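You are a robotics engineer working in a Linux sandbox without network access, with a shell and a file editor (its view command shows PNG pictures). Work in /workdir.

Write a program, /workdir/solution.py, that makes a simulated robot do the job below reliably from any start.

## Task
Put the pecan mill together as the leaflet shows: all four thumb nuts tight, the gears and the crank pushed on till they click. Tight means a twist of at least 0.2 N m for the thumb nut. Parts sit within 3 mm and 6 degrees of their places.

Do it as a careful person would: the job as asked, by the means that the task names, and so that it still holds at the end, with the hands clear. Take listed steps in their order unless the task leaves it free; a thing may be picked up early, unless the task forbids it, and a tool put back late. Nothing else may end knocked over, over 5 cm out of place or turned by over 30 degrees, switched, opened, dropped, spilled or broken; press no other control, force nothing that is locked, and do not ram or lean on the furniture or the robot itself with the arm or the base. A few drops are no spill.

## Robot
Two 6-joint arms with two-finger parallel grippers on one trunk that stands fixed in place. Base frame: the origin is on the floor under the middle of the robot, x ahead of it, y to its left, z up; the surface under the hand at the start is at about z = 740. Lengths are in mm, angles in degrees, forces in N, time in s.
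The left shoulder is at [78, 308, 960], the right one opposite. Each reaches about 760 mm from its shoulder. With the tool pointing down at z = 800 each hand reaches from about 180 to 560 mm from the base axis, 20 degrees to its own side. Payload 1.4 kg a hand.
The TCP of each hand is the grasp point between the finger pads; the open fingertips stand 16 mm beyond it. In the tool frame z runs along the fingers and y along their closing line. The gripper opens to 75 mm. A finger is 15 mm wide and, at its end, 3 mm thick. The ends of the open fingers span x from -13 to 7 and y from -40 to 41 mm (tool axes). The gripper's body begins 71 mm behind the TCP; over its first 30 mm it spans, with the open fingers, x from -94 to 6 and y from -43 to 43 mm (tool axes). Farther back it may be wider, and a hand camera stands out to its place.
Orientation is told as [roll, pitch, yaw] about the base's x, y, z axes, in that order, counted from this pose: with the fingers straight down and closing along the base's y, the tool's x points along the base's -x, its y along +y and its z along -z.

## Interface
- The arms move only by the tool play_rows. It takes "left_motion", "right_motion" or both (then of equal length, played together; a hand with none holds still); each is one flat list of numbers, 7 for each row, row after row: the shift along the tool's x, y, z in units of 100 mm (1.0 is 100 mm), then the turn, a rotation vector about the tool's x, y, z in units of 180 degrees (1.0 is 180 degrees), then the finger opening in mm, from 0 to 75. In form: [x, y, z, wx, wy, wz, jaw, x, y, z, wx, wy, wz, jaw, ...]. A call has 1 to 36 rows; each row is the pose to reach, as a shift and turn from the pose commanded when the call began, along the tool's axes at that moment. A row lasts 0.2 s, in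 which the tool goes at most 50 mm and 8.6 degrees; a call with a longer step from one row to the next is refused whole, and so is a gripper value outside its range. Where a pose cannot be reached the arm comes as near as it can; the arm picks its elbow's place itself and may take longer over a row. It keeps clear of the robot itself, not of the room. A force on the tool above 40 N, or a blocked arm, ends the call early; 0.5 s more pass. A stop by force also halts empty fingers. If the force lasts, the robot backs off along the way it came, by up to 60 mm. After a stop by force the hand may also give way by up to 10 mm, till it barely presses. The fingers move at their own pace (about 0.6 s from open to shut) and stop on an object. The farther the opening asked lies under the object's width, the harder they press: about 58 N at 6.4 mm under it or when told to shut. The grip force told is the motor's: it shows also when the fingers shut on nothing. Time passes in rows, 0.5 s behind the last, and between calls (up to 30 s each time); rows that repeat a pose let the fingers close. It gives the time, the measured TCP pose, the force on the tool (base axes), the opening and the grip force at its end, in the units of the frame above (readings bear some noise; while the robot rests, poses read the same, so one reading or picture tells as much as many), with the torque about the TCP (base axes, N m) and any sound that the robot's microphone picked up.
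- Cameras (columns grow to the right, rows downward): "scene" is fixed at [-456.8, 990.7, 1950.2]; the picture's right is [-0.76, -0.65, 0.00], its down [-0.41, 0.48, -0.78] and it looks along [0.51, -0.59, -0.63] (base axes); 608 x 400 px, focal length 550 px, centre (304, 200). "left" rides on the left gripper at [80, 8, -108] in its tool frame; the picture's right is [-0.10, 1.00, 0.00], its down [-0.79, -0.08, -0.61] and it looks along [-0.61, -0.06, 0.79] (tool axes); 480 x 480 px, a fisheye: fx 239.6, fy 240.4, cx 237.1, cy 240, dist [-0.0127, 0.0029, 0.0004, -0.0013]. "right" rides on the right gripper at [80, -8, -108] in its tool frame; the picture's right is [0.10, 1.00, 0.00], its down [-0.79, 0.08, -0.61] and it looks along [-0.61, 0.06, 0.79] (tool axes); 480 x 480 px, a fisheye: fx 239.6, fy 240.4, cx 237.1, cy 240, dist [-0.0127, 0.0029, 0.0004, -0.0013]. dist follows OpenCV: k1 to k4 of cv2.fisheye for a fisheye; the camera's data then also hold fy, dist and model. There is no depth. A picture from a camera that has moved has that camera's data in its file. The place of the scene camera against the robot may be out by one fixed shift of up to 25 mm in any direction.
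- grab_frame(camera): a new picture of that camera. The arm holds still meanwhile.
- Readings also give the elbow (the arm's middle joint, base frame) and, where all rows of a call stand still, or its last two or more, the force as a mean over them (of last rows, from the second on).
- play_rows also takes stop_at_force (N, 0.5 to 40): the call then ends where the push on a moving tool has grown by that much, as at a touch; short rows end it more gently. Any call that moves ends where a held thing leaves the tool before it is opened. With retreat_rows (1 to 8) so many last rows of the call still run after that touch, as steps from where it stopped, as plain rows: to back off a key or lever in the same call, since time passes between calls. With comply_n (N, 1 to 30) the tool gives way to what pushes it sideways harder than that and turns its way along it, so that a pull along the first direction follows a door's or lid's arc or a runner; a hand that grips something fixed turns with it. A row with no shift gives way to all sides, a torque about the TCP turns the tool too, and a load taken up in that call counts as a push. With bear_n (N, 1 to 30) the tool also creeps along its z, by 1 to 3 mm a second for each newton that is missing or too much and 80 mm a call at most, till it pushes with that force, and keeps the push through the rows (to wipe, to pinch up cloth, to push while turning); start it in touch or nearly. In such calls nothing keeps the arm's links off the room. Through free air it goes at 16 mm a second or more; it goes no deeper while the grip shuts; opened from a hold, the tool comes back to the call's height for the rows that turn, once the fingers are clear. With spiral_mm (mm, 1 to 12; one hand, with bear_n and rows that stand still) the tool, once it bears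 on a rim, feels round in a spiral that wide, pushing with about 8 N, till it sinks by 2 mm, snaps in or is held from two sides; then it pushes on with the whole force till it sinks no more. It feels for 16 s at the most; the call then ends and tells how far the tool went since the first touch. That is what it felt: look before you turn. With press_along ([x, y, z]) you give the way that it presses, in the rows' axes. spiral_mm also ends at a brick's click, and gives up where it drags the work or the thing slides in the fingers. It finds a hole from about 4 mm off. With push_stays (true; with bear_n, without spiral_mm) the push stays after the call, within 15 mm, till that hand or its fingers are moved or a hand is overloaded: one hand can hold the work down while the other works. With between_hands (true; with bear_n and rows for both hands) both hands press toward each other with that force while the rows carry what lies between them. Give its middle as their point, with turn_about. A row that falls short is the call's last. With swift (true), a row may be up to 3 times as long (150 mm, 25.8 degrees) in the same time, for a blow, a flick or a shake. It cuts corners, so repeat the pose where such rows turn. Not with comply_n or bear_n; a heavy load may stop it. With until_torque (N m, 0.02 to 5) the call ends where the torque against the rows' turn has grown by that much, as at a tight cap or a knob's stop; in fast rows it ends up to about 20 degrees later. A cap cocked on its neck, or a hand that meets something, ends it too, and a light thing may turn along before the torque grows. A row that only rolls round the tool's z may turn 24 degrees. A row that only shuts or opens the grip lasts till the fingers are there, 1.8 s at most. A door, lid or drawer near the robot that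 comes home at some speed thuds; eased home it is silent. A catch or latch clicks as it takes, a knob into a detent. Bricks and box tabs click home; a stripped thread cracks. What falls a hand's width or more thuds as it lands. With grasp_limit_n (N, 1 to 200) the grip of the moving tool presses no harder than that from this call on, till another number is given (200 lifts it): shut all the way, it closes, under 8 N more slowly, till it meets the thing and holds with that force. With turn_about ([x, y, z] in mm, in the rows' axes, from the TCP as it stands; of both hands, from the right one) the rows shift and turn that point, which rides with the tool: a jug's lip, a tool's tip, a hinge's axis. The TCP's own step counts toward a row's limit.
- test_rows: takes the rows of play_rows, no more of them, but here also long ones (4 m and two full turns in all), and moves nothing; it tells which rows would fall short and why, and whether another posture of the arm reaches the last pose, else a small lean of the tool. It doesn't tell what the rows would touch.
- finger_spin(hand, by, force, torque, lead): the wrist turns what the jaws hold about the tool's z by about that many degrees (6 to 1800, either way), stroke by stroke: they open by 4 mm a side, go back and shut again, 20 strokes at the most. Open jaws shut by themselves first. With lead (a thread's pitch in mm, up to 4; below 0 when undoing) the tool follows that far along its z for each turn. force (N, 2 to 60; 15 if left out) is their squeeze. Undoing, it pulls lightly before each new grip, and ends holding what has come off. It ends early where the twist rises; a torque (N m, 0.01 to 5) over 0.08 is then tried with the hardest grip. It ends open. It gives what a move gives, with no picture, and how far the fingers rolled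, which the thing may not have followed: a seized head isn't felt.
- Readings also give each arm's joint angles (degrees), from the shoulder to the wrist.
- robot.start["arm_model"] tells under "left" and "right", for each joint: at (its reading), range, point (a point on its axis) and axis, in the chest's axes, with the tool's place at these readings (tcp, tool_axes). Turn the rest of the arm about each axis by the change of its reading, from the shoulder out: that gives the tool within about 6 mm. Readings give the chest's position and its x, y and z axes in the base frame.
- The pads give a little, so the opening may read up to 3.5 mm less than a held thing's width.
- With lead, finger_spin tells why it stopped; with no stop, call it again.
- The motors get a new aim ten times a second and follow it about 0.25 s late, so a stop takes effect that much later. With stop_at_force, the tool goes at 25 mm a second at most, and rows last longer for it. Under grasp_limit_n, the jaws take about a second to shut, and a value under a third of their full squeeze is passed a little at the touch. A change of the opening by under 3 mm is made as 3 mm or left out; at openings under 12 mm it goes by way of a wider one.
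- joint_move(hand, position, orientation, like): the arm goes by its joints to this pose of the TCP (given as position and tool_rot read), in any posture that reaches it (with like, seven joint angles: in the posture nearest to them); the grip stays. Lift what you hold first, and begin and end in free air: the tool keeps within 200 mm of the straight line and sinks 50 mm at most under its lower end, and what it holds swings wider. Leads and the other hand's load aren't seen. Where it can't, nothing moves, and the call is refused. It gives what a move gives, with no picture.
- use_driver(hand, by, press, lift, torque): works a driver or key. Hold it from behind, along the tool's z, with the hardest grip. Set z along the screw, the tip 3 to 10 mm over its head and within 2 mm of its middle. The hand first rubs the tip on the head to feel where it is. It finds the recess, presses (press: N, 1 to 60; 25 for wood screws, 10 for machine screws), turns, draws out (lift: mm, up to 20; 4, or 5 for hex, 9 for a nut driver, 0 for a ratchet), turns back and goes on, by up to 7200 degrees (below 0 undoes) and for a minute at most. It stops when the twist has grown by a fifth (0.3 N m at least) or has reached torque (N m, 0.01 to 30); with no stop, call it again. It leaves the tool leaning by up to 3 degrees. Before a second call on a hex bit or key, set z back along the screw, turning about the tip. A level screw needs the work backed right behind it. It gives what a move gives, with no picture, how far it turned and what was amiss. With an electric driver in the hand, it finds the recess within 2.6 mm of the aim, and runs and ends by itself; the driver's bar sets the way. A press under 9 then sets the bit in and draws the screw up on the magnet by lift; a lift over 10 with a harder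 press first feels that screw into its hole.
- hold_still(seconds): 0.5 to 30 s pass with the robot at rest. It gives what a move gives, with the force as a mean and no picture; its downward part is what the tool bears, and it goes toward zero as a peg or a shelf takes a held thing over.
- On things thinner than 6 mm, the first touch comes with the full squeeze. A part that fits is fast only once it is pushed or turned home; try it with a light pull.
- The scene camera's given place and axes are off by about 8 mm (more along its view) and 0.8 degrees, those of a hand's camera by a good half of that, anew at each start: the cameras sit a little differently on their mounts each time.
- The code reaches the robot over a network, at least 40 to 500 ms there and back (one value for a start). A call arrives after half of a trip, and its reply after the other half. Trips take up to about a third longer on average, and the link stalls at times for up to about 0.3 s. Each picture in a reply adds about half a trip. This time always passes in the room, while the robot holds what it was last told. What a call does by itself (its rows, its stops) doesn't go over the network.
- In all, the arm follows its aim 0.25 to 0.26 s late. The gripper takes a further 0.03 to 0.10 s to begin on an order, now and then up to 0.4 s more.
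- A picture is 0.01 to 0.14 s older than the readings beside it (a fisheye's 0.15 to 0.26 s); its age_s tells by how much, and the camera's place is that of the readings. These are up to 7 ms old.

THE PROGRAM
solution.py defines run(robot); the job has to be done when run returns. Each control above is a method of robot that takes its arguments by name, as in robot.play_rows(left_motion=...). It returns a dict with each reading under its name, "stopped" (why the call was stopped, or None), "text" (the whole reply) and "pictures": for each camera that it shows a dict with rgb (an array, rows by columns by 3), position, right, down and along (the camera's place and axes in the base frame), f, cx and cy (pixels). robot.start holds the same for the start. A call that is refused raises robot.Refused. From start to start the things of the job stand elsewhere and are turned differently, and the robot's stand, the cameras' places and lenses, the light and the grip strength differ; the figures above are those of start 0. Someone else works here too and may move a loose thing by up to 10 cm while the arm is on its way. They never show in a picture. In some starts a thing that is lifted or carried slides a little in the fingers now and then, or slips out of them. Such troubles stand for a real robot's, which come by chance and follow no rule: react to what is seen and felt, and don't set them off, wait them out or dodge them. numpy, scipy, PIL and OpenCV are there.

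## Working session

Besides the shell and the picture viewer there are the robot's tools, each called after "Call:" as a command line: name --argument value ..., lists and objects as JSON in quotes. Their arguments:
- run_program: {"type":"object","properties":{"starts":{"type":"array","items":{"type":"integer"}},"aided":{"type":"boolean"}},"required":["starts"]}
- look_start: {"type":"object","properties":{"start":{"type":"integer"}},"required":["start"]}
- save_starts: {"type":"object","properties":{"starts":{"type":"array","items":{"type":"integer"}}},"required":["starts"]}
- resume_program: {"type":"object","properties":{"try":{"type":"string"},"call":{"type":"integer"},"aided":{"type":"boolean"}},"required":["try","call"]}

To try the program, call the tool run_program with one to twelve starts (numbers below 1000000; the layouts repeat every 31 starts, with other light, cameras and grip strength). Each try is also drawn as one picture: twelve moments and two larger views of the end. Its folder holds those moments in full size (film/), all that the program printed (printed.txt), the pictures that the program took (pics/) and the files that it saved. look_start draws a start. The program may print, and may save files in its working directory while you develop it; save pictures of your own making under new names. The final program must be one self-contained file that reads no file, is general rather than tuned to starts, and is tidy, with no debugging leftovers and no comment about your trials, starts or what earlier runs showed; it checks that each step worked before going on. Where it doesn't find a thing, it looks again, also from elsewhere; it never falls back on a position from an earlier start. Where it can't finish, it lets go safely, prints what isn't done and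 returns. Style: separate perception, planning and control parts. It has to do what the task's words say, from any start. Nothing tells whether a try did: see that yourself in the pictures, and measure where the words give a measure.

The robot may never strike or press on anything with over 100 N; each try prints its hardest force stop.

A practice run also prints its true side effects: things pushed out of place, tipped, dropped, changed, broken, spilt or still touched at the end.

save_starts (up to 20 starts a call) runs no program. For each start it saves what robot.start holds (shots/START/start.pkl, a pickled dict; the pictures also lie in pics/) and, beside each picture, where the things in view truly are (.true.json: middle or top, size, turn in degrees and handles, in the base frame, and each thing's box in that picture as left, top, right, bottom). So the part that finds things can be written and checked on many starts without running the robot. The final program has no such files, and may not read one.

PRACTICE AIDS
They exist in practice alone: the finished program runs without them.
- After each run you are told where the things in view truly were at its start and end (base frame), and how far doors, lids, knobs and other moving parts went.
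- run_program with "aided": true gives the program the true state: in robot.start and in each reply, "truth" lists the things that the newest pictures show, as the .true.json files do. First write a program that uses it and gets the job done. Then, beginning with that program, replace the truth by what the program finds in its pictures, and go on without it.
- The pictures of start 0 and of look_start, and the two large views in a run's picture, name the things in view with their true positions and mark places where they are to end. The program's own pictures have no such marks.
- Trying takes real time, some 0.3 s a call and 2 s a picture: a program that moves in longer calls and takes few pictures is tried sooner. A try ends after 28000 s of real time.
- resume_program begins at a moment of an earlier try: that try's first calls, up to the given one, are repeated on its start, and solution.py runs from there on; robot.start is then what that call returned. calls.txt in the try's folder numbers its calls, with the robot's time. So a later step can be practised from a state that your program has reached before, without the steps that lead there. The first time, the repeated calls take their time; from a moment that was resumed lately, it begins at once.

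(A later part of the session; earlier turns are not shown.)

Call:
run_program --starts '[203,204,205,206,207,208,209,210,211,212,213,214]' --aided false

```text
start 203: the program ran to its end; ended at 2465 s after 914 calls; force stops 0; side effects: none; picture: runs/048_start203/film.png
truly, at the start (base frame, mm): mill frame middle [420.0, 161.0, 824.0], turned -93.0 degrees; catch box middle [612.0, 241.0, 762.0], turned 166.0 degrees; white bearing middle [459.0, 569.0, 752.0], turned -4.0 degrees; blue bearing middle [477.0, 291.0, 757.0], turned 3.0 degrees; white bearing middle [597.0, 484.0, 752.0], turned -172.0 degrees; blue bearing middle [273.0, 299.0, 757.0], turned 14.0 degrees; black roller middle [521.0, 415.0, 769.0], turned -90.0 degrees; silver roller middle [512.0, 347.0, 769.0], turned -90.0 degrees; hopper middle [509.0, -72.0, 770.0], turned -91.0 degrees; finger guard middle [326.0, -14.0, 762.0], turned -72.0 degrees; hopper lid middle [521.0, -356.0, 758.0], turned -61.0 degrees; black gear middle [246.0, 28.0, 750.0], turned 97.0 degrees; brass gear middle [252.0, 225.0, 750.0], turned 127.0 degrees; crank middle [246.0, -238.0, 751.0], turned -29.0 degrees; thumb nut middle [324.0, -177.0, 748.0], turned -180.0 degrees; thumb nut middle [315.0, -309.0, 748.0], turned -87.0 degrees
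truly, at the end (base frame, mm): mill frame middle [404.0, 142.0, 824.0], turned -168.0 degrees; catch box middle [402.0, 160.0, 770.0], turned -168.0 degrees; white bearing middle [416.0, 93.0, 842.0], turned 12.0 degrees; white bearing middle [396.0, 180.0, 842.0], turned -167.0 degrees; blue bearing middle [396.0, 180.0, 872.0], turned 13.0 degrees; black roller middle [424.0, 148.0, 854.0], turned -167.0 degrees; silver roller middle [383.0, 148.0, 854.0], turned -167.0 degrees; hopper middle [405.0, 136.0, 920.0], turned 12.0 degrees; finger guard middle [406.0, 135.0, 917.0], turned -77.0 degrees; hopper lid middle [406.0, 136.0, 961.0], turned 12.0 degrees; black gear middle [411.0, 204.0, 854.0], turned 13.0 degrees; brass gear middle [372.0, 196.0, 854.0], turned -168.0 degrees; crank middle [365.0, 229.0, 826.0], turned -167.0 degrees; thumb nut middle [487.0, 109.0, 903.0], turned 94.0 degrees; thumb nut middle [468.0, 195.0, 903.0], turned -125.0 degrees; thumb nut middle [324.0, 164.0, 903.0], turned -13.0 degrees
Trying again: the thumb nut is not where it was.
The mill is put together.

start 204: the program ran to its end; ended at 2948 s after 1047 calls; force stops 0; side effects: none; picture: runs/048_start204/film.png
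truly, at the start (base frame, mm): mill frame middle [438.0, 116.0, 824.0], turned -88.0 degrees; catch box middle [331.0, 307.0, 762.0], turned -83.0 degrees; white bearing middle [226.0, 378.0, 752.0], turned 118.0 degrees; blue bearing middle [296.0, 177.0, 757.0], turned -135.0 degrees; white bearing middle [296.0, 530.0, 752.0], turned -22.0 degrees; blue bearing middle [632.0, 212.0, 757.0], turned -54.0 degrees; black roller middle [562.0, 398.0, 769.0], turned -100.0 degrees; silver roller middle [541.0, 333.0, 769.0], turned -100.0 degrees; hopper middle [534.0, -148.0, 770.0], turned -97.0 degrees; finger guard middle [352.0, -166.0, 762.0], turned 104.0 degrees; hopper lid middle [438.0, -335.0, 758.0], turned -3.0 degrees; black gear middle [377.0, -242.0, 750.0], turned -119.0 degrees; brass gear middle [415.0, -74.0, 750.0], turned 34.0 degrees; crank middle [305.0, -340.0, 751.0], turned -68.0 degrees; thumb nut middle [235.0, -9.0, 748.0], turned 24.0 degrees; thumb nut middle [310.0, 105.0, 748.0], turned -70.0 degrees
truly, at the end (base frame, mm): mill frame middle [473.0, 187.0, 824.0], turned -123.0 degrees; catch box middle [457.0, 196.0, 770.0], turned -123.0 degrees; blue bearing middle [515.0, 160.0, 872.0], turned -123.0 degrees; white bearing middle [515.0, 160.0, 842.0], turned 57.0 degrees; blue bearing middle [439.0, 208.0, 872.0], turned 57.0 degrees; hopper middle [475.0, 184.0, 920.0], turned -123.0 degrees; hopper lid middle [477.0, 184.0, 961.0], turned 57.0 degrees; black gear middle [433.0, 236.0, 854.0], turned -122.0 degrees; brass gear middle [411.0, 202.0, 854.0], turned 58.0 degrees; crank middle [383.0, 220.0, 826.0], turned -122.0 degrees; thumb nut middle [400.0, 146.0, 903.0], turned 151.0 degrees; thumb nut middle [480.0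, 270.0, 903.0], turned -20.0 degrees; thumb nut middle [474.0, 98.0, 903.0], turned 30.0 degrees; thumb nut middle [554.0, 222.0, 903.0], turned 35.0 degrees; tasting dish middle [310.0, -535.0, 749.0], turned -90.0 degrees; bearing rack middle [361.0, 417.0, 747.0], turned -90.0 degrees
Trying again: the silver roller has slid in the fingers.
Trying again: the blue bearing has slid in the fingers.
Trying again: the thumb nut is not where it was.
Trying again: the thumb nut sits askew in the right hand.
The mill is put together.

start 205: the program ran to its end; ended at 2826 s after 1089 calls; force stops 0; side effects: none; picture: runs/048_start205/film.png
truly, at the start (base frame, mm): mill frame middle [539.0, 117.0, 824.0], turned -92.0 degrees; catch box middle [473.0, 297.0, 762.0], turned 0.0 degrees; white bearing middle [600.0, 489.0, 752.0], turned 115.0 degrees; blue bearing middle [471.0, 581.0, 757.0], turned 137.0 degrees; white bearing middle [347.0, 133.0, 752.0], turned 146.0 degrees; blue bearing middle [725.0, 467.0, 757.0], turned -37.0 degrees; black roller middle [689.0, 339.0, 769.0], turned -85.0 degrees; silver roller middle [687.0, 271.0, 769.0], turned -85.0 degrees; hopper middle [589.0, -111.0, 770.0], turned -97.0 degrees; finger guard middle [498.0, -379.0, 762.0], turned 142.0 degrees; hopper lid middle [638.0, -282.0, 758.0], turned -113.0 degrees; black gear middle [387.0, -376.0, 750.0], turned -106.0 degrees; brass gear middle [412.0, -294.0, 750.0], turned 136.0 degrees; crank middle [385.0, -16.0, 751.0], turned 29.0 degrees; thumb nut middle [405.0, 194.0, 748.0], turned 178.0 degrees; thumb nut middle [378.0, -117.0, 748.0], turned -9.0 degrees
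truly, at the end (base frame, mm): mill frame middle [429.0, 221.0, 824.0], turned -10.0 degrees; catch box middle [427.0, 203.0, 770.0], turned -10.0 degrees; blue bearing middle [423.0, 183.0, 872.0], turned -10.0 degrees; hopper middle [428.0, 226.0, 920.0], turned -10.0 degrees; hopper lid middle [429.0, 227.0, 961.0], turned -100.0 degrees; black gear middle [400.0, 166.0, 854.0], turned 170.0 degrees; brass gear middle [439.0, 159.0, 854.0], turned -10.0 degrees; crank middle [435.0, 125.0, 826.0], turned -10.0 degrees; thumb nut middle [349.0, 195.0, 903.0], turned -141.0 degrees; thumb nut middle [364.0, 282.0, 903.0], turned -74.0 degrees; thumb nut middle [495.0, 170.0, 903.0], turned 32.0 degrees; thumb nut middle [510.0, 257.0, 903.0], turned -44.0 degrees; tasting dish middle [410.0, -535.0, 749.0], turned -90.0 degrees; bearing rack middle [455.0, 415.0, 747.0], turned -90.0 degrees; tasting dish middle [410.0, -630.0, 749.0], turned -90.0 degrees; tasting dish middle [510.0, -539.0, 749.0], turned -90.0 degrees
Trying again: the blue bearing has slid in the fingers.
Trying again: the blue bearing is not where it was.
The mill is put together.

start 206: the program ran to its end; ended at 3093 s after 1111 calls; force stops 0; side effects: none; picture: runs/048_start206/film.png
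truly, at the start (base frame, mm): mill frame middle [420.0, 42.0, 824.0], turned -83.0 degrees; catch box middle [260.0, 185.0, 762.0], turned 28.0 degrees; white bearing middle [269.0, 34.0, 752.0], turned -130.0 degrees; blue bearing middle [264.0, 399.0, 757.0], turned -31.0 degrees; white bearing middle [349.0, 217.0, 752.0], turned -88.0 degrees; blue bearing middle [371.0, 407.0, 757.0], turned -51.0 degrees; black roller middle [592.0, 256.0, 769.0], turned -81.0 degrees; silver roller middle [594.0, 188.0, 769.0], turned -81.0 degrees; hopper middle [518.0, -221.0, 770.0], turned -100.0 degrees; finger guard middle [262.0, -486.0, 762.0], turned -163.0 degrees; hopper lid middle [462.0, -488.0, 758.0], turned -70.0 degrees; black gear middle [377.0, -173.0, 750.0], turned -148.0 degrees; brass gear middle [251.0, -323.0, 750.0], turned 143.0 degrees; crank middle [269.0, -398.0, 751.0], turned -125.0 degrees; thumb nut middle [582.0, 7.0, 748.0], turned -17.0 degrees; thumb nut middle [313.0, -152.0, 748.0], turned 150.0 degrees
truly, at the end (base frame, mm): mill frame middle [435.0, 18.0, 824.0], turned -59.0 degrees; catch box middle [420.0, 8.0, 770.0], turned -59.0 degrees; hopper middle [440.0, 21.0, 920.0], turned -59.0 degrees; finger guard middle [441.0, 21.0, 917.0], turned -60.0 degrees; black gear middle [374.0, 5.0, 854.0], turned -59.0 degrees; brass gear middle [394.0, -30.0, 854.0], turned -56.0 degrees; crank middle [365.0, -47.0, 826.0], turned -59.0 degrees; thumb nut middle [439.0, 106.0, 903.0], turned -95.0 degrees; thumb nut middle [439.0, -66.0, 903.0], turned 20.0 degrees; thumb nut middle [364.0, 61.0, 903.0], turned -3.0 degrees; tasting dish middle [310.0, -635.0, 749.0], turned -90.0 degrees; bearing rack middle [355.0, 315.0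, 747.0], turned -90.0 degrees; tasting dish middle [410.0, -639.0, 749.0], turned -90.0 degrees; tasting dish middle [310.0, -730.0, 749.0], turned -90.0 degrees; tasting dish middle [410.0, -734.0, 749.0], turned -90.0 degrees; tasting dish middle [510.0, -643.0, 749.0], turned -90.0 degrees
The mill is put together.

start 207: the program ran to its end; ended at 2558 s after 863 calls; force stops 0; side effects: none; picture: runs/048_start207/film.png
truly, at the start (base frame, mm): mill frame middle [320.0, 100.0, 824.0], turned 2.0 degrees; catch box middle [292.0, 299.0, 762.0], turned 97.0 degrees; white bearing middle [420.0, 275.0, 752.0], turned -107.0 degrees; blue bearing middle [591.0, 150.0, 757.0], turned -24.0 degrees; white bearing middle [443.0, 518.0, 752.0], turned 75.0 degrees; blue bearing middle [573.0, 464.0, 757.0], turned -32.0 degrees; black roller middle [554.0, 365.0, 769.0], turned -88.0 degrees; silver roller middle [548.0, 297.0, 769.0], turned -88.0 degrees; hopper middle [498.0, -100.0, 770.0], turned -74.0 degrees; finger guard middle [272.0, -324.0, 762.0], turned -147.0 degrees; hopper lid middle [369.0, -361.0, 758.0], turned -176.0 degrees; black gear middle [329.0, -95.0, 750.0], turned 156.0 degrees; brass gear middle [322.0, -188.0, 750.0], turned 37.0 degrees; crank middle [507.0, -359.0, 751.0], turned -23.0 degrees; thumb nut middle [563.0, -262.0, 748.0], turned -52.0 degrees; thumb nut middle [265.0, -23.0, 748.0], turned 36.0 degrees
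truly, at the end (base frame, mm): mill frame middle [350.0, 125.0, 824.0], turned 0.0 degrees; blue bearing middle [351.0, 86.0, 872.0], turned 0.0 degrees; white bearing middle [350.0, 175.0, 842.0], turned 0.0 degrees; blue bearing middle [350.0, 175.0, 872.0], turned 0.0 degrees; black roller middle [331.0, 123.0, 854.0], turned 1.0 degrees; silver roller middle [371.0, 114.0, 854.0], turned -179.0 degrees; hopper middle [350.0, 131.0, 920.0], turned 0.0 degrees; finger guard middle [349.0, 132.0, 917.0], turned 1.0 degrees; hopper lid middle [350.0, 132.0, 961.0], turned -180.0 degrees; black gear middle [332.0, 66.0, 854.0], turned 1.0 degrees; brass gear middle [372.0, 66.0, 854.0], turned -179.0 degrees; crank middle [373.0, 32.0, 826.0], turned 1.0 degrees; thumb nut middle [276.0, 174.0, 903.0], turned -32.0 degrees; thumb nut middle [424.0, 175.0, 903.0], turned 60.0 degrees; thumb nut middle [276.0, 86.0, 903.0], turned 19.0 degrees; thumb nut middle [424.0, 87.0, 903.0], turned 49.0 degrees
The mill is put together.

start 208: the program ran to its end; ended at 3778 s after 1373 calls; force stops 0; side effects: none; picture: runs/048_start208/film.png
truly, at the start (base frame, mm): mill frame middle [481.0, 148.0, 824.0], turned 5.0 degrees; catch box middle [494.0, 323.0, 762.0], turned -110.0 degrees; white bearing middle [511.0, 600.0, 752.0], turned -137.0 degrees; blue bearing middle [759.0, 515.0, 757.0], turned 87.0 degrees; white bearing middle [409.0, 407.0, 752.0], turned -171.0 degrees; blue bearing middle [396.0, 503.0, 757.0], turned -119.0 degrees; black roller middle [718.0, 382.0, 769.0], turned -106.0 degrees; silver roller middle [691.0, 319.0, 769.0], turned -106.0 degrees; hopper middle [688.0, -7.0, 770.0], turned -91.0 degrees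; finger guard middle [455.0, -112.0, 762.0], turned -166.0 degrees; hopper lid middle [555.0, -192.0, 758.0], turned -77.0 degrees; black gear middle [445.0, -216.0, 750.0], turned 108.0 degrees; brass gear middle [535.0, -320.0, 750.0], turned -85.0 degrees; crank middle [463.0, -12.0, 751.0], turned 105.0 degrees; thumb nut middle [654.0, -179.0, 748.0], turned -154.0 degrees; thumb nut middle [746.0, -153.0, 748.0], turned 62.0 degrees
truly, at the end (base frame, mm): mill frame middle [464.0, 236.0, 824.0], turned -3.0 degrees; catch box middle [462.0, 218.0, 770.0], turned -3.0 degrees; blue bearing middle [462.0, 197.0, 872.0], turned -3.0 degrees; white bearing middle [467.0, 286.0, 842.0], turned 177.0 degrees; blue bearing middle [467.0, 286.0, 872.0], turned 177.0 degrees; black roller middle [444.0, 234.0, 854.0], turned -3.0 degrees; silver roller middle [484.0, 224.0, 854.0], turned 176.0 degrees; hopper middle [465.0, 241.0, 920.0], turned -4.0 degrees; hopper lid middle [466.0, 241.0, 961.0], turned -94.0 degrees; black gear middle [440.0, 177.0, 854.0], turned 177.0 degrees; brass gear middle [481.0, 175.0, 854.0], turned 177.0 degrees; crank middle [479.0, 141.0, 826.0], turned -3.0 degrees; thumb nut middle [388.0, 201.0, 903.0], turned -118.0 degrees; thumb nut middle [535.0, 193.0, 903.0], turned -75.0 degrees; thumb nut middle [392.0, 289.0, 903.0], turned 54.0 degrees; thumb nut middle [540.0, 281.0, 903.0], turned -146.0 degrees
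Trying again: the blue bearing has slid in the fingers.
Trying again: the hopper lid lies a little elsewhere.
Trying again: the right arm stopped: stopped in row 11 (right hand): the held thing left the tool; the commanded pose is now the measured one.
Trying again: the crank does not go in.
Trying again: the right arm stopped: stopped in row 8 (right hand): the held thing left the tool; the commanded pose is now the measured one.
The mill is put together.

start 209: the program ran to its end; ended at 2968 s after 1130 calls; force stops 0; side effects: none; picture: runs/048_start209/film.png
truly, at the start (base frame, mm): mill frame middle [447.0, 0.0, 824.0], turned -99.0 degrees; catch box middle [292.0, 204.0, 762.0], turned -96.0 degrees; white bearing middle [314.0, 454.0, 752.0], turned 170.0 degrees; blue bearing middle [249.0, 55.0, 757.0], turned 110.0 degrees; white bearing middle [602.0, 320.0, 752.0], turned 106.0 degrees; blue bearing middle [482.0, 263.0, 757.0], turned -73.0 degrees; black roller middle [671.0, 129.0, 769.0], turned -125.0 degrees; silver roller middle [625.0, 79.0, 769.0], turned -125.0 degrees; hopper middle [476.0, -264.0, 770.0], turned 96.0 degrees; finger guard middle [289.0, -383.0, 762.0], turned -2.0 degrees; hopper lid middle [554.0, -475.0, 758.0], turned -145.0 degrees; black gear middle [393.0, 187.0, 750.0], turned -14.0 degrees; brass gear middle [355.0, -255.0, 750.0], turned 65.0 degrees; crank middle [277.0, -86.0, 751.0], turned 54.0 degrees; thumb nut middle [593.0, -96.0, 748.0], turned -47.0 degrees; thumb nut middle [333.0, -194.0, 748.0], turned 74.0 degrees
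truly, at the end (base frame, mm): mill frame middle [356.0, -102.0, 824.0], turned -166.0 degrees; catch box middle [352.0, -84.0, 770.0], turned -166.0 degrees; blue bearing middle [345.0, -63.0, 872.0], turned 14.0 degrees; white bearing middle [368.0, -150.0, 842.0], turned -166.0 degrees; blue bearing middle [368.0, -150.0, 872.0], turned 14.0 degrees; black roller middle [374.0, -94.0, 854.0], turned 15.0 degrees; silver roller middle [333.0, -96.0, 854.0], turned -165.0 degrees; hopper middle [356.0, -106.0, 920.0], turned -166.0 degrees; finger guard middle [355.0, -106.0, 917.0], turned 105.0 degrees; black gear middle [359.0, -39.0, 854.0], turned 15.0 degrees; brass gear middle [320.0, -49.0, 854.0], turned -165.0 degrees; crank middle [310.0, -17.0, 826.0], turned -165.0 degrees; thumb nut middle [418.0, -45.0, 903.0], turned -106.0 degrees; thumb nut middle [296.0, -167.0, 903.0], turned -108.0 degrees; thumb nut middle [274.0, -82.0, 903.0], turned -65.0 degrees; thumb nut middle [439.0, -131.0, 903.0], turned 119.0 degrees
Trying again: the crank has slid in the fingers.
Trying again: the left arm stopped: stopped in row 11 (left hand): the held thing left the tool; the commanded pose is now the measured one.
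Trying again: the hopper is not where it was.
Trying again: the crank lies a little elsewhere.
The mill is put together.

start 210: the program ran to its end; ended at 2947 s after 1087 calls; force stops 0; side effects: none; picture: runs/048_start210/film.png
truly, at the start (base frame, mm): mill frame middle [572.0, 85.0, 824.0], turned -7.0 degrees; catch box middle [366.0, 182.0, 762.0], turned 134.0 degrees; white bearing middle [527.0, 256.0, 752.0], turned 162.0 degrees; blue bearing middle [544.0, 326.0, 757.0], turned -6.0 degrees; white bearing middle [390.0, 305.0, 752.0], turned 72.0 degrees; black roller middle [700.0, 360.0, 769.0], turned -95.0 degrees; silver roller middle [686.0, 293.0, 769.0], turned -95.0 degrees; hopper middle [600.0, -105.0, 770.0], turned -90.0 degrees; finger guard middle [483.0, -161.0, 762.0], turned -157.0 degrees; hopper lid middle [611.0, -310.0, 758.0], turned 166.0 degrees; black gear middle [381.0, -171.0, 750.0], turned 133.0 degrees; brass gear middle [429.0, -319.0, 750.0], turned -10.0 degrees; crank middle [466.0, -88.0, 751.0], turned 56.0 degrees; thumb nut middle [428.0, 63.0, 748.0], turned 101.0 degrees; thumb nut middle [470.0, -248.0, 748.0], turned -32.0 degrees; thumb nut middle [318.0, -65.0, 748.0], turned 161.0 degrees
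truly, at the end (base frame, mm): mill frame middle [432.0, 139.0, 824.0], turned 1.0 degrees; catch box middle [432.0, 121.0, 770.0], turned 1.0 degrees; blue bearing middle [432.0, 100.0, 872.0], turned -179.0 degrees; hopper middle [432.0, 143.0, 920.0], turned 1.0 degrees; finger guard middle [433.0, 143.0, 917.0], turned -89.0 degrees; hopper lid middle [432.0, 144.0, 961.0], turned -90.0 degrees; black gear middle [412.0, 78.0, 854.0], turned -180.0 degrees; brass gear middle [453.0, 80.0, 854.0], turned 2.0 degrees; crank middle [454.0, 46.0, 826.0], turned 1.0 degrees; thumb nut middle [505.0, 189.0, 903.0], turned -135.0 degrees; thumb nut middle [358.0, 99.0, 903.0], turned 3.0 degrees; thumb nut middle [357.0, 187.0, 903.0], turned -145.0 degrees; thumb nut middle [506.0, 101.0, 903.0], turned -158.0 degrees; tasting dish middle [410.0, -535.0, 749.0], turned -90.0 degrees; bearing rack middle [455.0, 415.0, 747.0], turned -90.0 degrees; tasting dish middle [410.0, -630.0, 749.0], turned -90.0 degrees
Trying again: the silver roller is not where it was.
Trying again: the silver roller has slid in the fingers.
The mill is put together.

start 211: the program ran to its end; ended at 2937 s after 1107 calls; force stops 0; side effects: none; picture: runs/048_start211/film.png
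truly, at the start (base frame, mm): mill frame middle [433.0, 32.0, 824.0], turned -75.0 degrees; catch box middle [409.0, 216.0, 762.0], turned -101.0 degrees; white bearing middle [276.0, 40.0, 752.0], turned 97.0 degrees; blue bearing middle [369.0, 494.0, 757.0], turned -87.0 degrees; white bearing middle [432.0, 453.0, 752.0], turned -161.0 degrees; blue bearing middle [281.0, 307.0, 757.0], turned 82.0 degrees; black roller middle [571.0, 315.0, 769.0], turned -90.0 degrees; silver roller middle [562.0, 247.0, 769.0], turned -90.0 degrees; hopper middle [636.0, 102.0, 770.0], turned 115.0 degrees; finger guard middle [299.0, -330.0, 762.0], turned -14.0 degrees; hopper lid middle [488.0, -309.0, 758.0], turned 150.0 degrees; black gear middle [645.0, -90.0, 750.0], turned 133.0 degrees; brass gear middle [501.0, -130.0, 750.0], turned -145.0 degrees; crank middle [364.0, -213.0, 751.0], turned -8.0 degrees; thumb nut middle [435.0, -159.0, 748.0], turned -109.0 degrees; thumb nut middle [468.0, -465.0, 748.0], turned -109.0 degrees
truly, at the end (base frame, mm): mill frame middle [460.0, 34.0, 824.0], turned -58.0 degrees; catch box middle [445.0, 24.0, 770.0], turned -58.0 degrees; blue bearing middle [426.0, 14.0, 872.0], turned -58.0 degrees; hopper middle [464.0, 36.0, 920.0], turned 122.0 degrees; finger guard middle [464.0, 37.0, 917.0], turned -58.0 degrees; hopper lid middle [464.0, 37.0, 961.0], turned 123.0 degrees; black gear middle [399.0, 20.0, 854.0], turned -59.0 degrees; brass gear middle [419.0, -13.0, 854.0], turned -59.0 degrees; crank middle [389.0, -30.0, 826.0], turned -59.0 degrees; thumb nut middle [463.0, 122.0, 903.0], turned -149.0 degrees; thumb nut middle [388.0, 76.0, 903.0], turned -152.0 degrees; thumb nut middle [541.0, -4.0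, 903.0], turned -145.0 degrees; thumb nut middle [466.0, -50.0, 903.0], turned -71.0 degrees; tasting dish middle [360.0, -585.0, 749.0], turned -90.0 degrees; end cap middle [360.0, 673.0, 757.0], turned -90.0 degrees; bearing rack middle [405.0, 365.0, 747.0], turned -90.0 degrees
Trying again: the black roller has slid in the fingers.
Trying again: the silver roller has slid in the fingers.
Trying again: the blue bearing has slid in the fingers.
The mill is put together.

start 212: the program ran to its end; ended at 3543 s after 1258 calls; force stops 0; side effects: none; picture: runs/048_start212/film.png
truly, at the start (base frame, mm): mill frame middle [655.0, 102.0, 824.0], turned 177.0 degrees; catch box middle [379.0, 236.0, 762.0], turned 146.0 degrees; white bearing middle [512.0, 252.0, 752.0], turned 97.0 degrees; blue bearing middle [705.0, 442.0, 757.0], turned -164.0 degrees; white bearing middle [341.0, 385.0, 752.0], turned 104.0 degrees; blue bearing middle [791.0, 319.0, 757.0], turned 12.0 degrees; black roller middle [627.0, 297.0, 769.0], turned -85.0 degrees; silver roller middle [625.0, 229.0, 769.0], turned -85.0 degrees; hopper middle [544.0, -207.0, 770.0], turned -97.0 degrees; finger guard middle [370.0, -96.0, 762.0], turned 16.0 degrees; hopper lid middle [601.0, -415.0, 758.0], turned -168.0 degrees; black gear middle [360.0, -204.0, 750.0], turned 33.0 degrees; brass gear middle [453.0, 126.0, 750.0], turned 8.0 degrees; crank middle [352.0, 53.0, 751.0], turned -65.0 degrees; thumb nut middle [462.0, -378.0, 748.0], turned 63.0 degrees; thumb nut middle [660.0, -269.0, 748.0], turned 76.0 degrees
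truly, at the end (base frame, mm): mill frame middle [419.0, 122.0, 824.0], turned 171.0 degrees; white bearing middle [411.0, 73.0, 842.0], turned 171.0 degrees; blue bearing middle [411.0, 73.0, 872.0], turned 171.0 degrees; hopper middle [420.0, 116.0, 920.0], turned -9.0 degrees; finger guard middle [420.0, 116.0, 917.0], turned -9.0 degrees; hopper lid middle [420.0, 116.0, 961.0], turned -100.0 degrees; black gear middle [449.0, 177.0, 854.0], turned 170.0 degrees; brass gear middle [409.0, 184.0, 854.0], turned 171.0 degrees; crank middle [413.0, 217.0, 826.0], turned 171.0 degrees; thumb nut middle [339.0, 85.0, 903.0], turned -13.0 degrees; thumb nut middle [352.0, 172.0, 903.0], turned 69.0 degrees; thumb nut middle [485.0, 62.0, 903.0], turned 75.0 degrees; thumb nut middle [498.0, 149.0, 903.0], turned 61.0 degrees; tasting dish middle [410.0, -585.0, 749.0], turned -90.0 degrees; bearing rack middle [454.0, 359.0, 747.0], turned -88.0 degrees; end cap middle [410.0, 673.0, 757.0], turned -90.0 degrees
Trying again: the blue bearing has slid in the fingers.
Trying again: the blue bearing has slid in the fingers.
Trying again: the brass gear does not click.
The mill is put together.

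start 213: the program ran to its end; ended at 2952 s after 1035 calls; force stops 0; side effects: none; picture: runs/048_start213/film.png
truly, at the start (base frame, mm): mill frame middle [448.0, 64.0, 824.0], turned -91.0 degrees; catch box middle [290.0, 226.0, 762.0], turned -45.0 degrees; white bearing middle [220.0, 57.0, 752.0], turned -72.0 degrees; blue bearing middle [657.0, 382.0, 757.0], turned -77.0 degrees; white bearing middle [248.0, 434.0, 752.0], turned -90.0 degrees; blue bearing middle [604.0, 41.0, 757.0], turned -164.0 degrees; black roller middle [535.0, 305.0, 769.0], turned -87.0 degrees; silver roller middle [529.0, 236.0, 769.0], turned -87.0 degrees; hopper middle [460.0, -146.0, 770.0], turned -93.0 degrees; finger guard middle [305.0, -279.0, 762.0], turned 152.0 degrees; hopper lid middle [568.0, -315.0, 758.0], turned -49.0 degrees; black gear middle [275.0, 47.0, 750.0], turned 90.0 degrees; brass gear middle [297.0, 117.0, 750.0], turned -76.0 degrees; crank middle [294.0, -187.0, 751.0], turned -91.0 degrees; thumb nut middle [339.0, -103.0, 748.0], turned -96.0 degrees; thumb nut middle [266.0, -91.0, 748.0], turned 136.0 degrees
truly, at the end (base frame, mm): mill frame middle [401.0, 109.0, 824.0], turned -26.0 degrees; catch box middle [392.0, 93.0, 770.0], turned -26.0 degrees; blue bearing middle [423.0, 153.0, 872.0], turned -26.0 degrees; white bearing middle [423.0, 153.0, 842.0], turned 154.0 degrees; blue bearing middle [384.0, 73.0, 872.0], turned 154.0 degrees; black roller middle [382.0, 115.0, 854.0], turned -26.0 degrees; silver roller middle [414.0, 90.0, 854.0], turned -27.0 degrees; hopper middle [402.0, 114.0, 920.0], turned -25.0 degrees; finger guard middle [401.0, 113.0, 917.0], turned 155.0 degrees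; hopper lid middle [402.0, 114.0, 961.0], turned -27.0 degrees; black gear middle [357.0, 64.0, 854.0], turned 154.0 degrees; brass gear middle [392.0, 46.0, 854.0], turned -27.0 degrees; crank middle [375.0, 17.0, 826.0], turned -27.0 degrees; thumb nut middle [489.0, 120.0, 903.0], turned -90.0 degrees; thumb nut middle [356.0, 185.0, 903.0], turned 180.0 degrees; thumb nut middle [317.0, 106.0, 903.0], turned 37.0 degrees
Trying again: the right arm stopped: stopped in row 6 (right hand): the held thing left the tool; the commanded pose is now the measured one.
Trying again: the right arm stopped: stopped in row 8 (right hand): the held thing left the tool; the commanded pose is now the measured one.
The mill is put together.

start 214: the program ran to its end; ended at 1313 s after 586 calls; force stops 1, the hardest at 40 N; side effects: none; picture: runs/048_start214/film.png
truly, at the start (base frame, mm): mill frame middle [454.0, 3.0, 824.0], turned -91.0 degrees; catch box middle [273.0, 127.0, 762.0], turned 6.0 degrees; white bearing middle [465.0, 313.0, 752.0], turned -129.0 degrees; blue bearing middle [269.0, 410.0, 757.0], turned 76.0 degrees; white bearing middle [280.0, 265.0, 758.0], turned -90.0 degrees; blue bearing middle [607.0, -29.0, 757.0], turned 135.0 degrees; black roller middle [471.0, 215.0, 769.0], turned -90.0 degrees; silver roller middle [463.0, 147.0, 769.0], turned -90.0 degrees; hopper middle [455.0, -232.0, 770.0], turned -91.0 degrees; finger guard middle [237.0, -489.0, 762.0], turned 124.0 degrees; hopper lid middle [390.0, -427.0, 758.0], turned 43.0 degrees; black gear middle [254.0, -117.0, 750.0], turned 52.0 degrees; brass gear middle [236.0, -236.0, 750.0], turned 139.0 degrees; crank middle [263.0, -364.0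, 751.0], turned 158.0 degrees; thumb nut middle [352.0, 1.0, 748.0], turned 179.0 degrees; thumb nut middle [271.0, -6.0, 748.0], turned -37.0 degrees
truly, at the end (base frame, mm): mill frame middle [467.0, -31.0, 824.0], turned -123.0 degrees; catch box middle [451.0, -22.0, 770.0], turned -123.0 degrees; white bearing middle [509.0, -57.0, 842.0], turned 57.0 degrees; blue bearing middle [508.0, -58.0, 872.0], turned 57.0 degrees; white bearing middle [433.0, -10.0, 842.0], turned 57.0 degrees; blue bearing middle [607.0, -29.0, 757.0], turned 135.0 degrees; black roller middle [474.0, -12.0, 854.0], turned 58.0 degrees; silver roller middle [444.0, -41.0, 854.0], turned 58.0 degrees; hopper middle [454.0, -268.0, 770.0], turned -141.0 degrees; finger guard middle [237.0, -489.0, 762.0], turned 124.0 degrees; hopper lid middle [390.0, -427.0, 758.0], turned 43.0 degrees; black gear middle [254.0, -117.0, 750.0], turned 52.0 degrees; brass gear middle [236.0, -236.0, 750.0], turned 139.0 degrees; crank middle [263.0, -364.0, 751.0], turned 158.0 degrees; thumb nut middle [302.0, -84.0, 748.0], turned 136.0 degrees; thumb nut middle [271.0, -6.0, 748.0], turned -37.0 degrees
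Trying again: the left arm stopped: stopped in row 1 (left hand): the force on the tool passed its limit at 40 N (the readings are from after the stop); the commanded pose is now the measured one.
Trying again: the fingers have missed the blue bearing.
Trying again: the fingers have missed the blue bearing.
Trying again: the fingers have missed the blue bearing.
Trying again: the fingers have missed the blue bearing.
Trying again: the fingers have missed the blue bearing.
Trying again: the fingers have missed the blue bearing.
Trying again: the fingers have missed the blue bearing.
Trying again: the fingers have missed the blue bearing.
Trying again: the fingers have missed the blue bearing.
Trying again: the fingers have missed the blue bearing.
Trying again: the fingers have missed the blue bearing.
Trying again: the fingers have missed the blue bearing.
Giving up: the fingers have missed the blue bearing. Not done: putting the blue bearing in; putting the hopper in; putting the thumb nut in; tightening the thumb nut; putting the thumb nut in; tightening the thumb nut; putting the thumb nut in; tightening the thumb nut; putting the thumb nut in; tightening the thumb nut; putting the black gear in; putting the brass gear in; putting the crank in; putting the finger guard in; putting the hopper lid in.
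```

```bash
cd /workdir; ls runs/048_start206 runs/048_start206/film; ls runs/048_start206/pics | tail -3; tail -5 runs/048_start206/calls.txt | cut -c1-300; cat runs/048_start206/printed.txt; cat dev/nuts.py
```

```text
runs/048_start206:
calls.txt
film
film.png
pics
printed.txt
solution.py

runs/048_start206/film:
00_0s.png
01_57s.png
02_119s.png
03_300s.png
04_473s.png
05_730s.png
06_1000s.png
07_1232s.png
08_1518s.png
09_2075s.png
10_2557s.png
11_3093s.png
982_right.png
995_left.json
995_left.png
1107 3082.1 s play_rows
1108 3083.4 s play_rows
1109 3086.2 s play_rows
1110 3086.4 s grab_frame
1111 3092.7 s play_rows
The mill is put together.
import sys,glob,re,numpy as np
for r in sorted(glob.glob(f'/workdir/runs/{sys.argv[1]}*/log.txt')):
    print(r.split('/')[-2]); cur=None; out=[]
    for l in open(r):
        w=l.split()
        if len(w)>1 and w[1]=='screw': cur=dict(t=w[0],h=w[2],n=w[3],tilt=w[5],w=[],hard=[],tw=[]); out.append(cur)
        elif len(w)>1 and w[1]=='stroke': cur['w'].append(float(w[5])); cur['turn']=w[2]; cur['tw'].append(w[3])
        elif len(w)>1 and w[1]=='hard': cur['hard'].append((w[4],w[6])); m=re.search(r'\[(\d+\.\d) (\d+\.\d)\]\]\]',l); cur['z']=m and m.group(1)
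    for c in out:
        w=np.array(c['w'] or [0]); print('  ',c['t'],c['h'][0],c['n'],'tilt',c['tilt'],'n',len(w),'turn',c.get('turn'),'w first %.1f min %.1f med %.1f'%(w[0],w.min(),np.median(w)),'tw',c['tw'][-1:],'hard',len(c['hard']),' '.join(a for a,b in c['hard'][-3:]),c['hard'][-1][1] if c['hard'] else '',c.get('z'))
```

View /workdir/runs/048_start206/film.png

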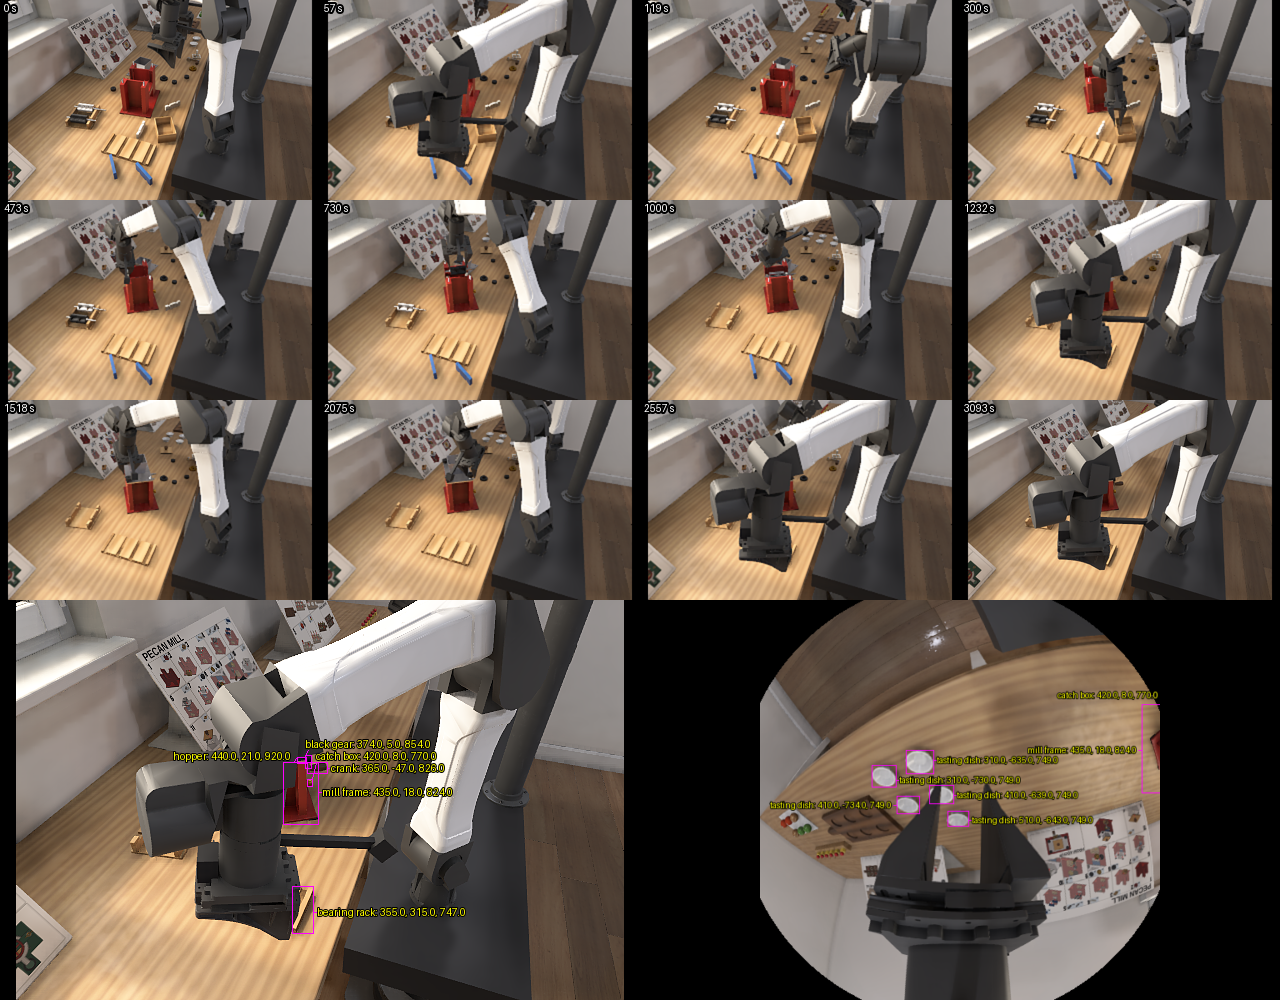

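View /workdir/runs/048_start209/film.png

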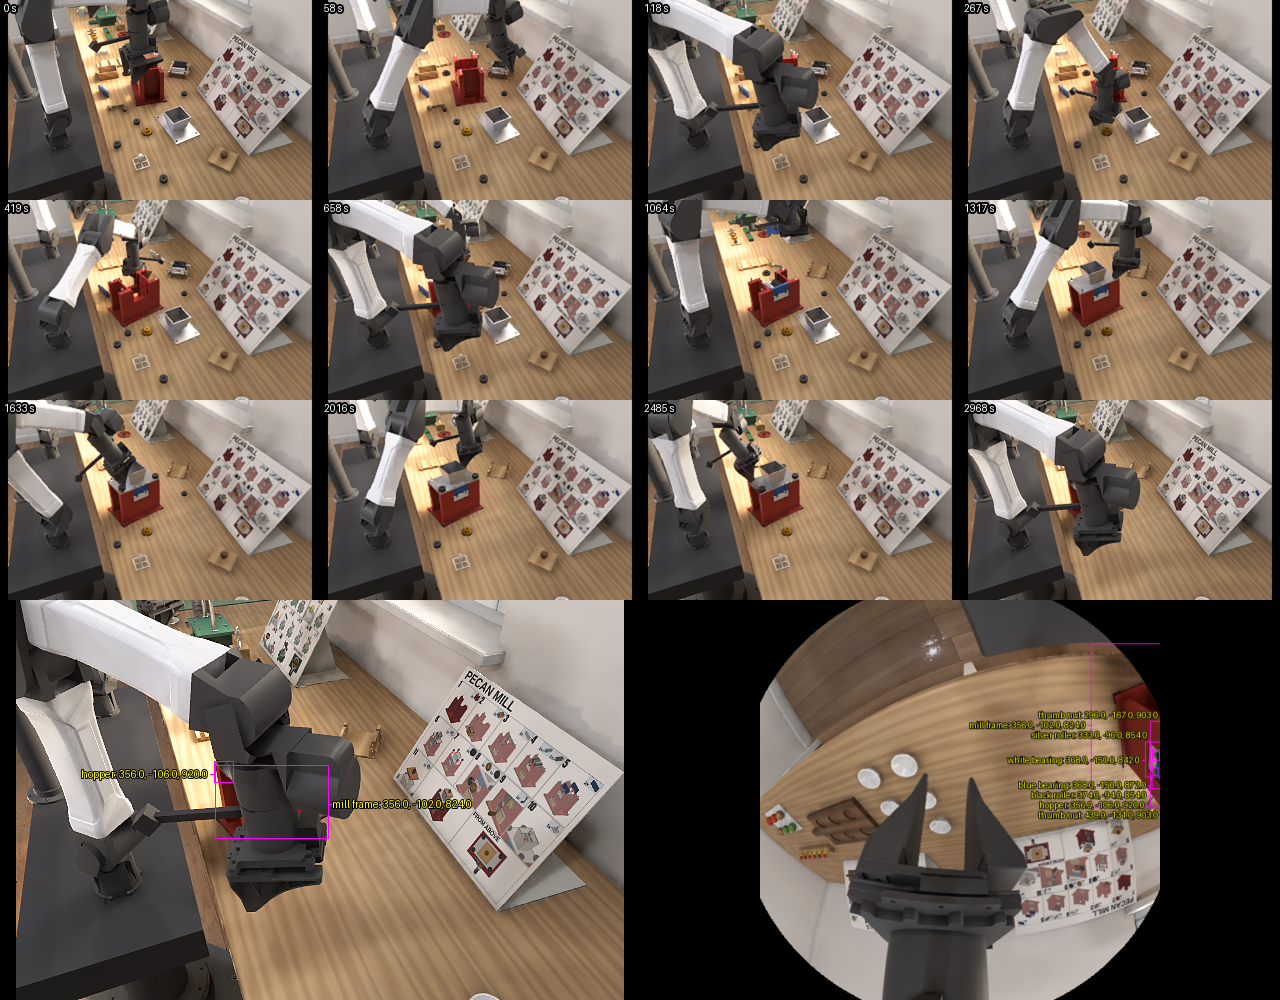

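```bash
cd /workdir; cat > dev/last.py <<'EOF'
import sys,glob,re,cv2,numpy as np
ims=[]
for r in sorted(glob.glob(f'/workdir/runs/{sys.argv[1]}*')):
    p=sorted(glob.glob(r+'/pics/*.png'),key=lambda f:int(re.match(r'\d+',f.split('/')[-1]).group()))[-1]
    im=cv2.imread(p); im=cv2.resize(im[20:380,60:420],(480,480),interpolation=cv2.INTER_CUBIC)
    cv2.putText(im,r[-3:]+' '+p.split('/')[-1],(5,20),0,0.6,(0,255,255),2); ims.append(im)
while len(ims)%4: ims.append(ims[0]*0)
cv2.imwrite('/workdir/v/last.jpg',np.vstack([np.hstack(ims[k:k+4]) for k in range(0,len(ims),4)]))
EOF
python3 dev/last.py 048
```

```text
(no output)
```

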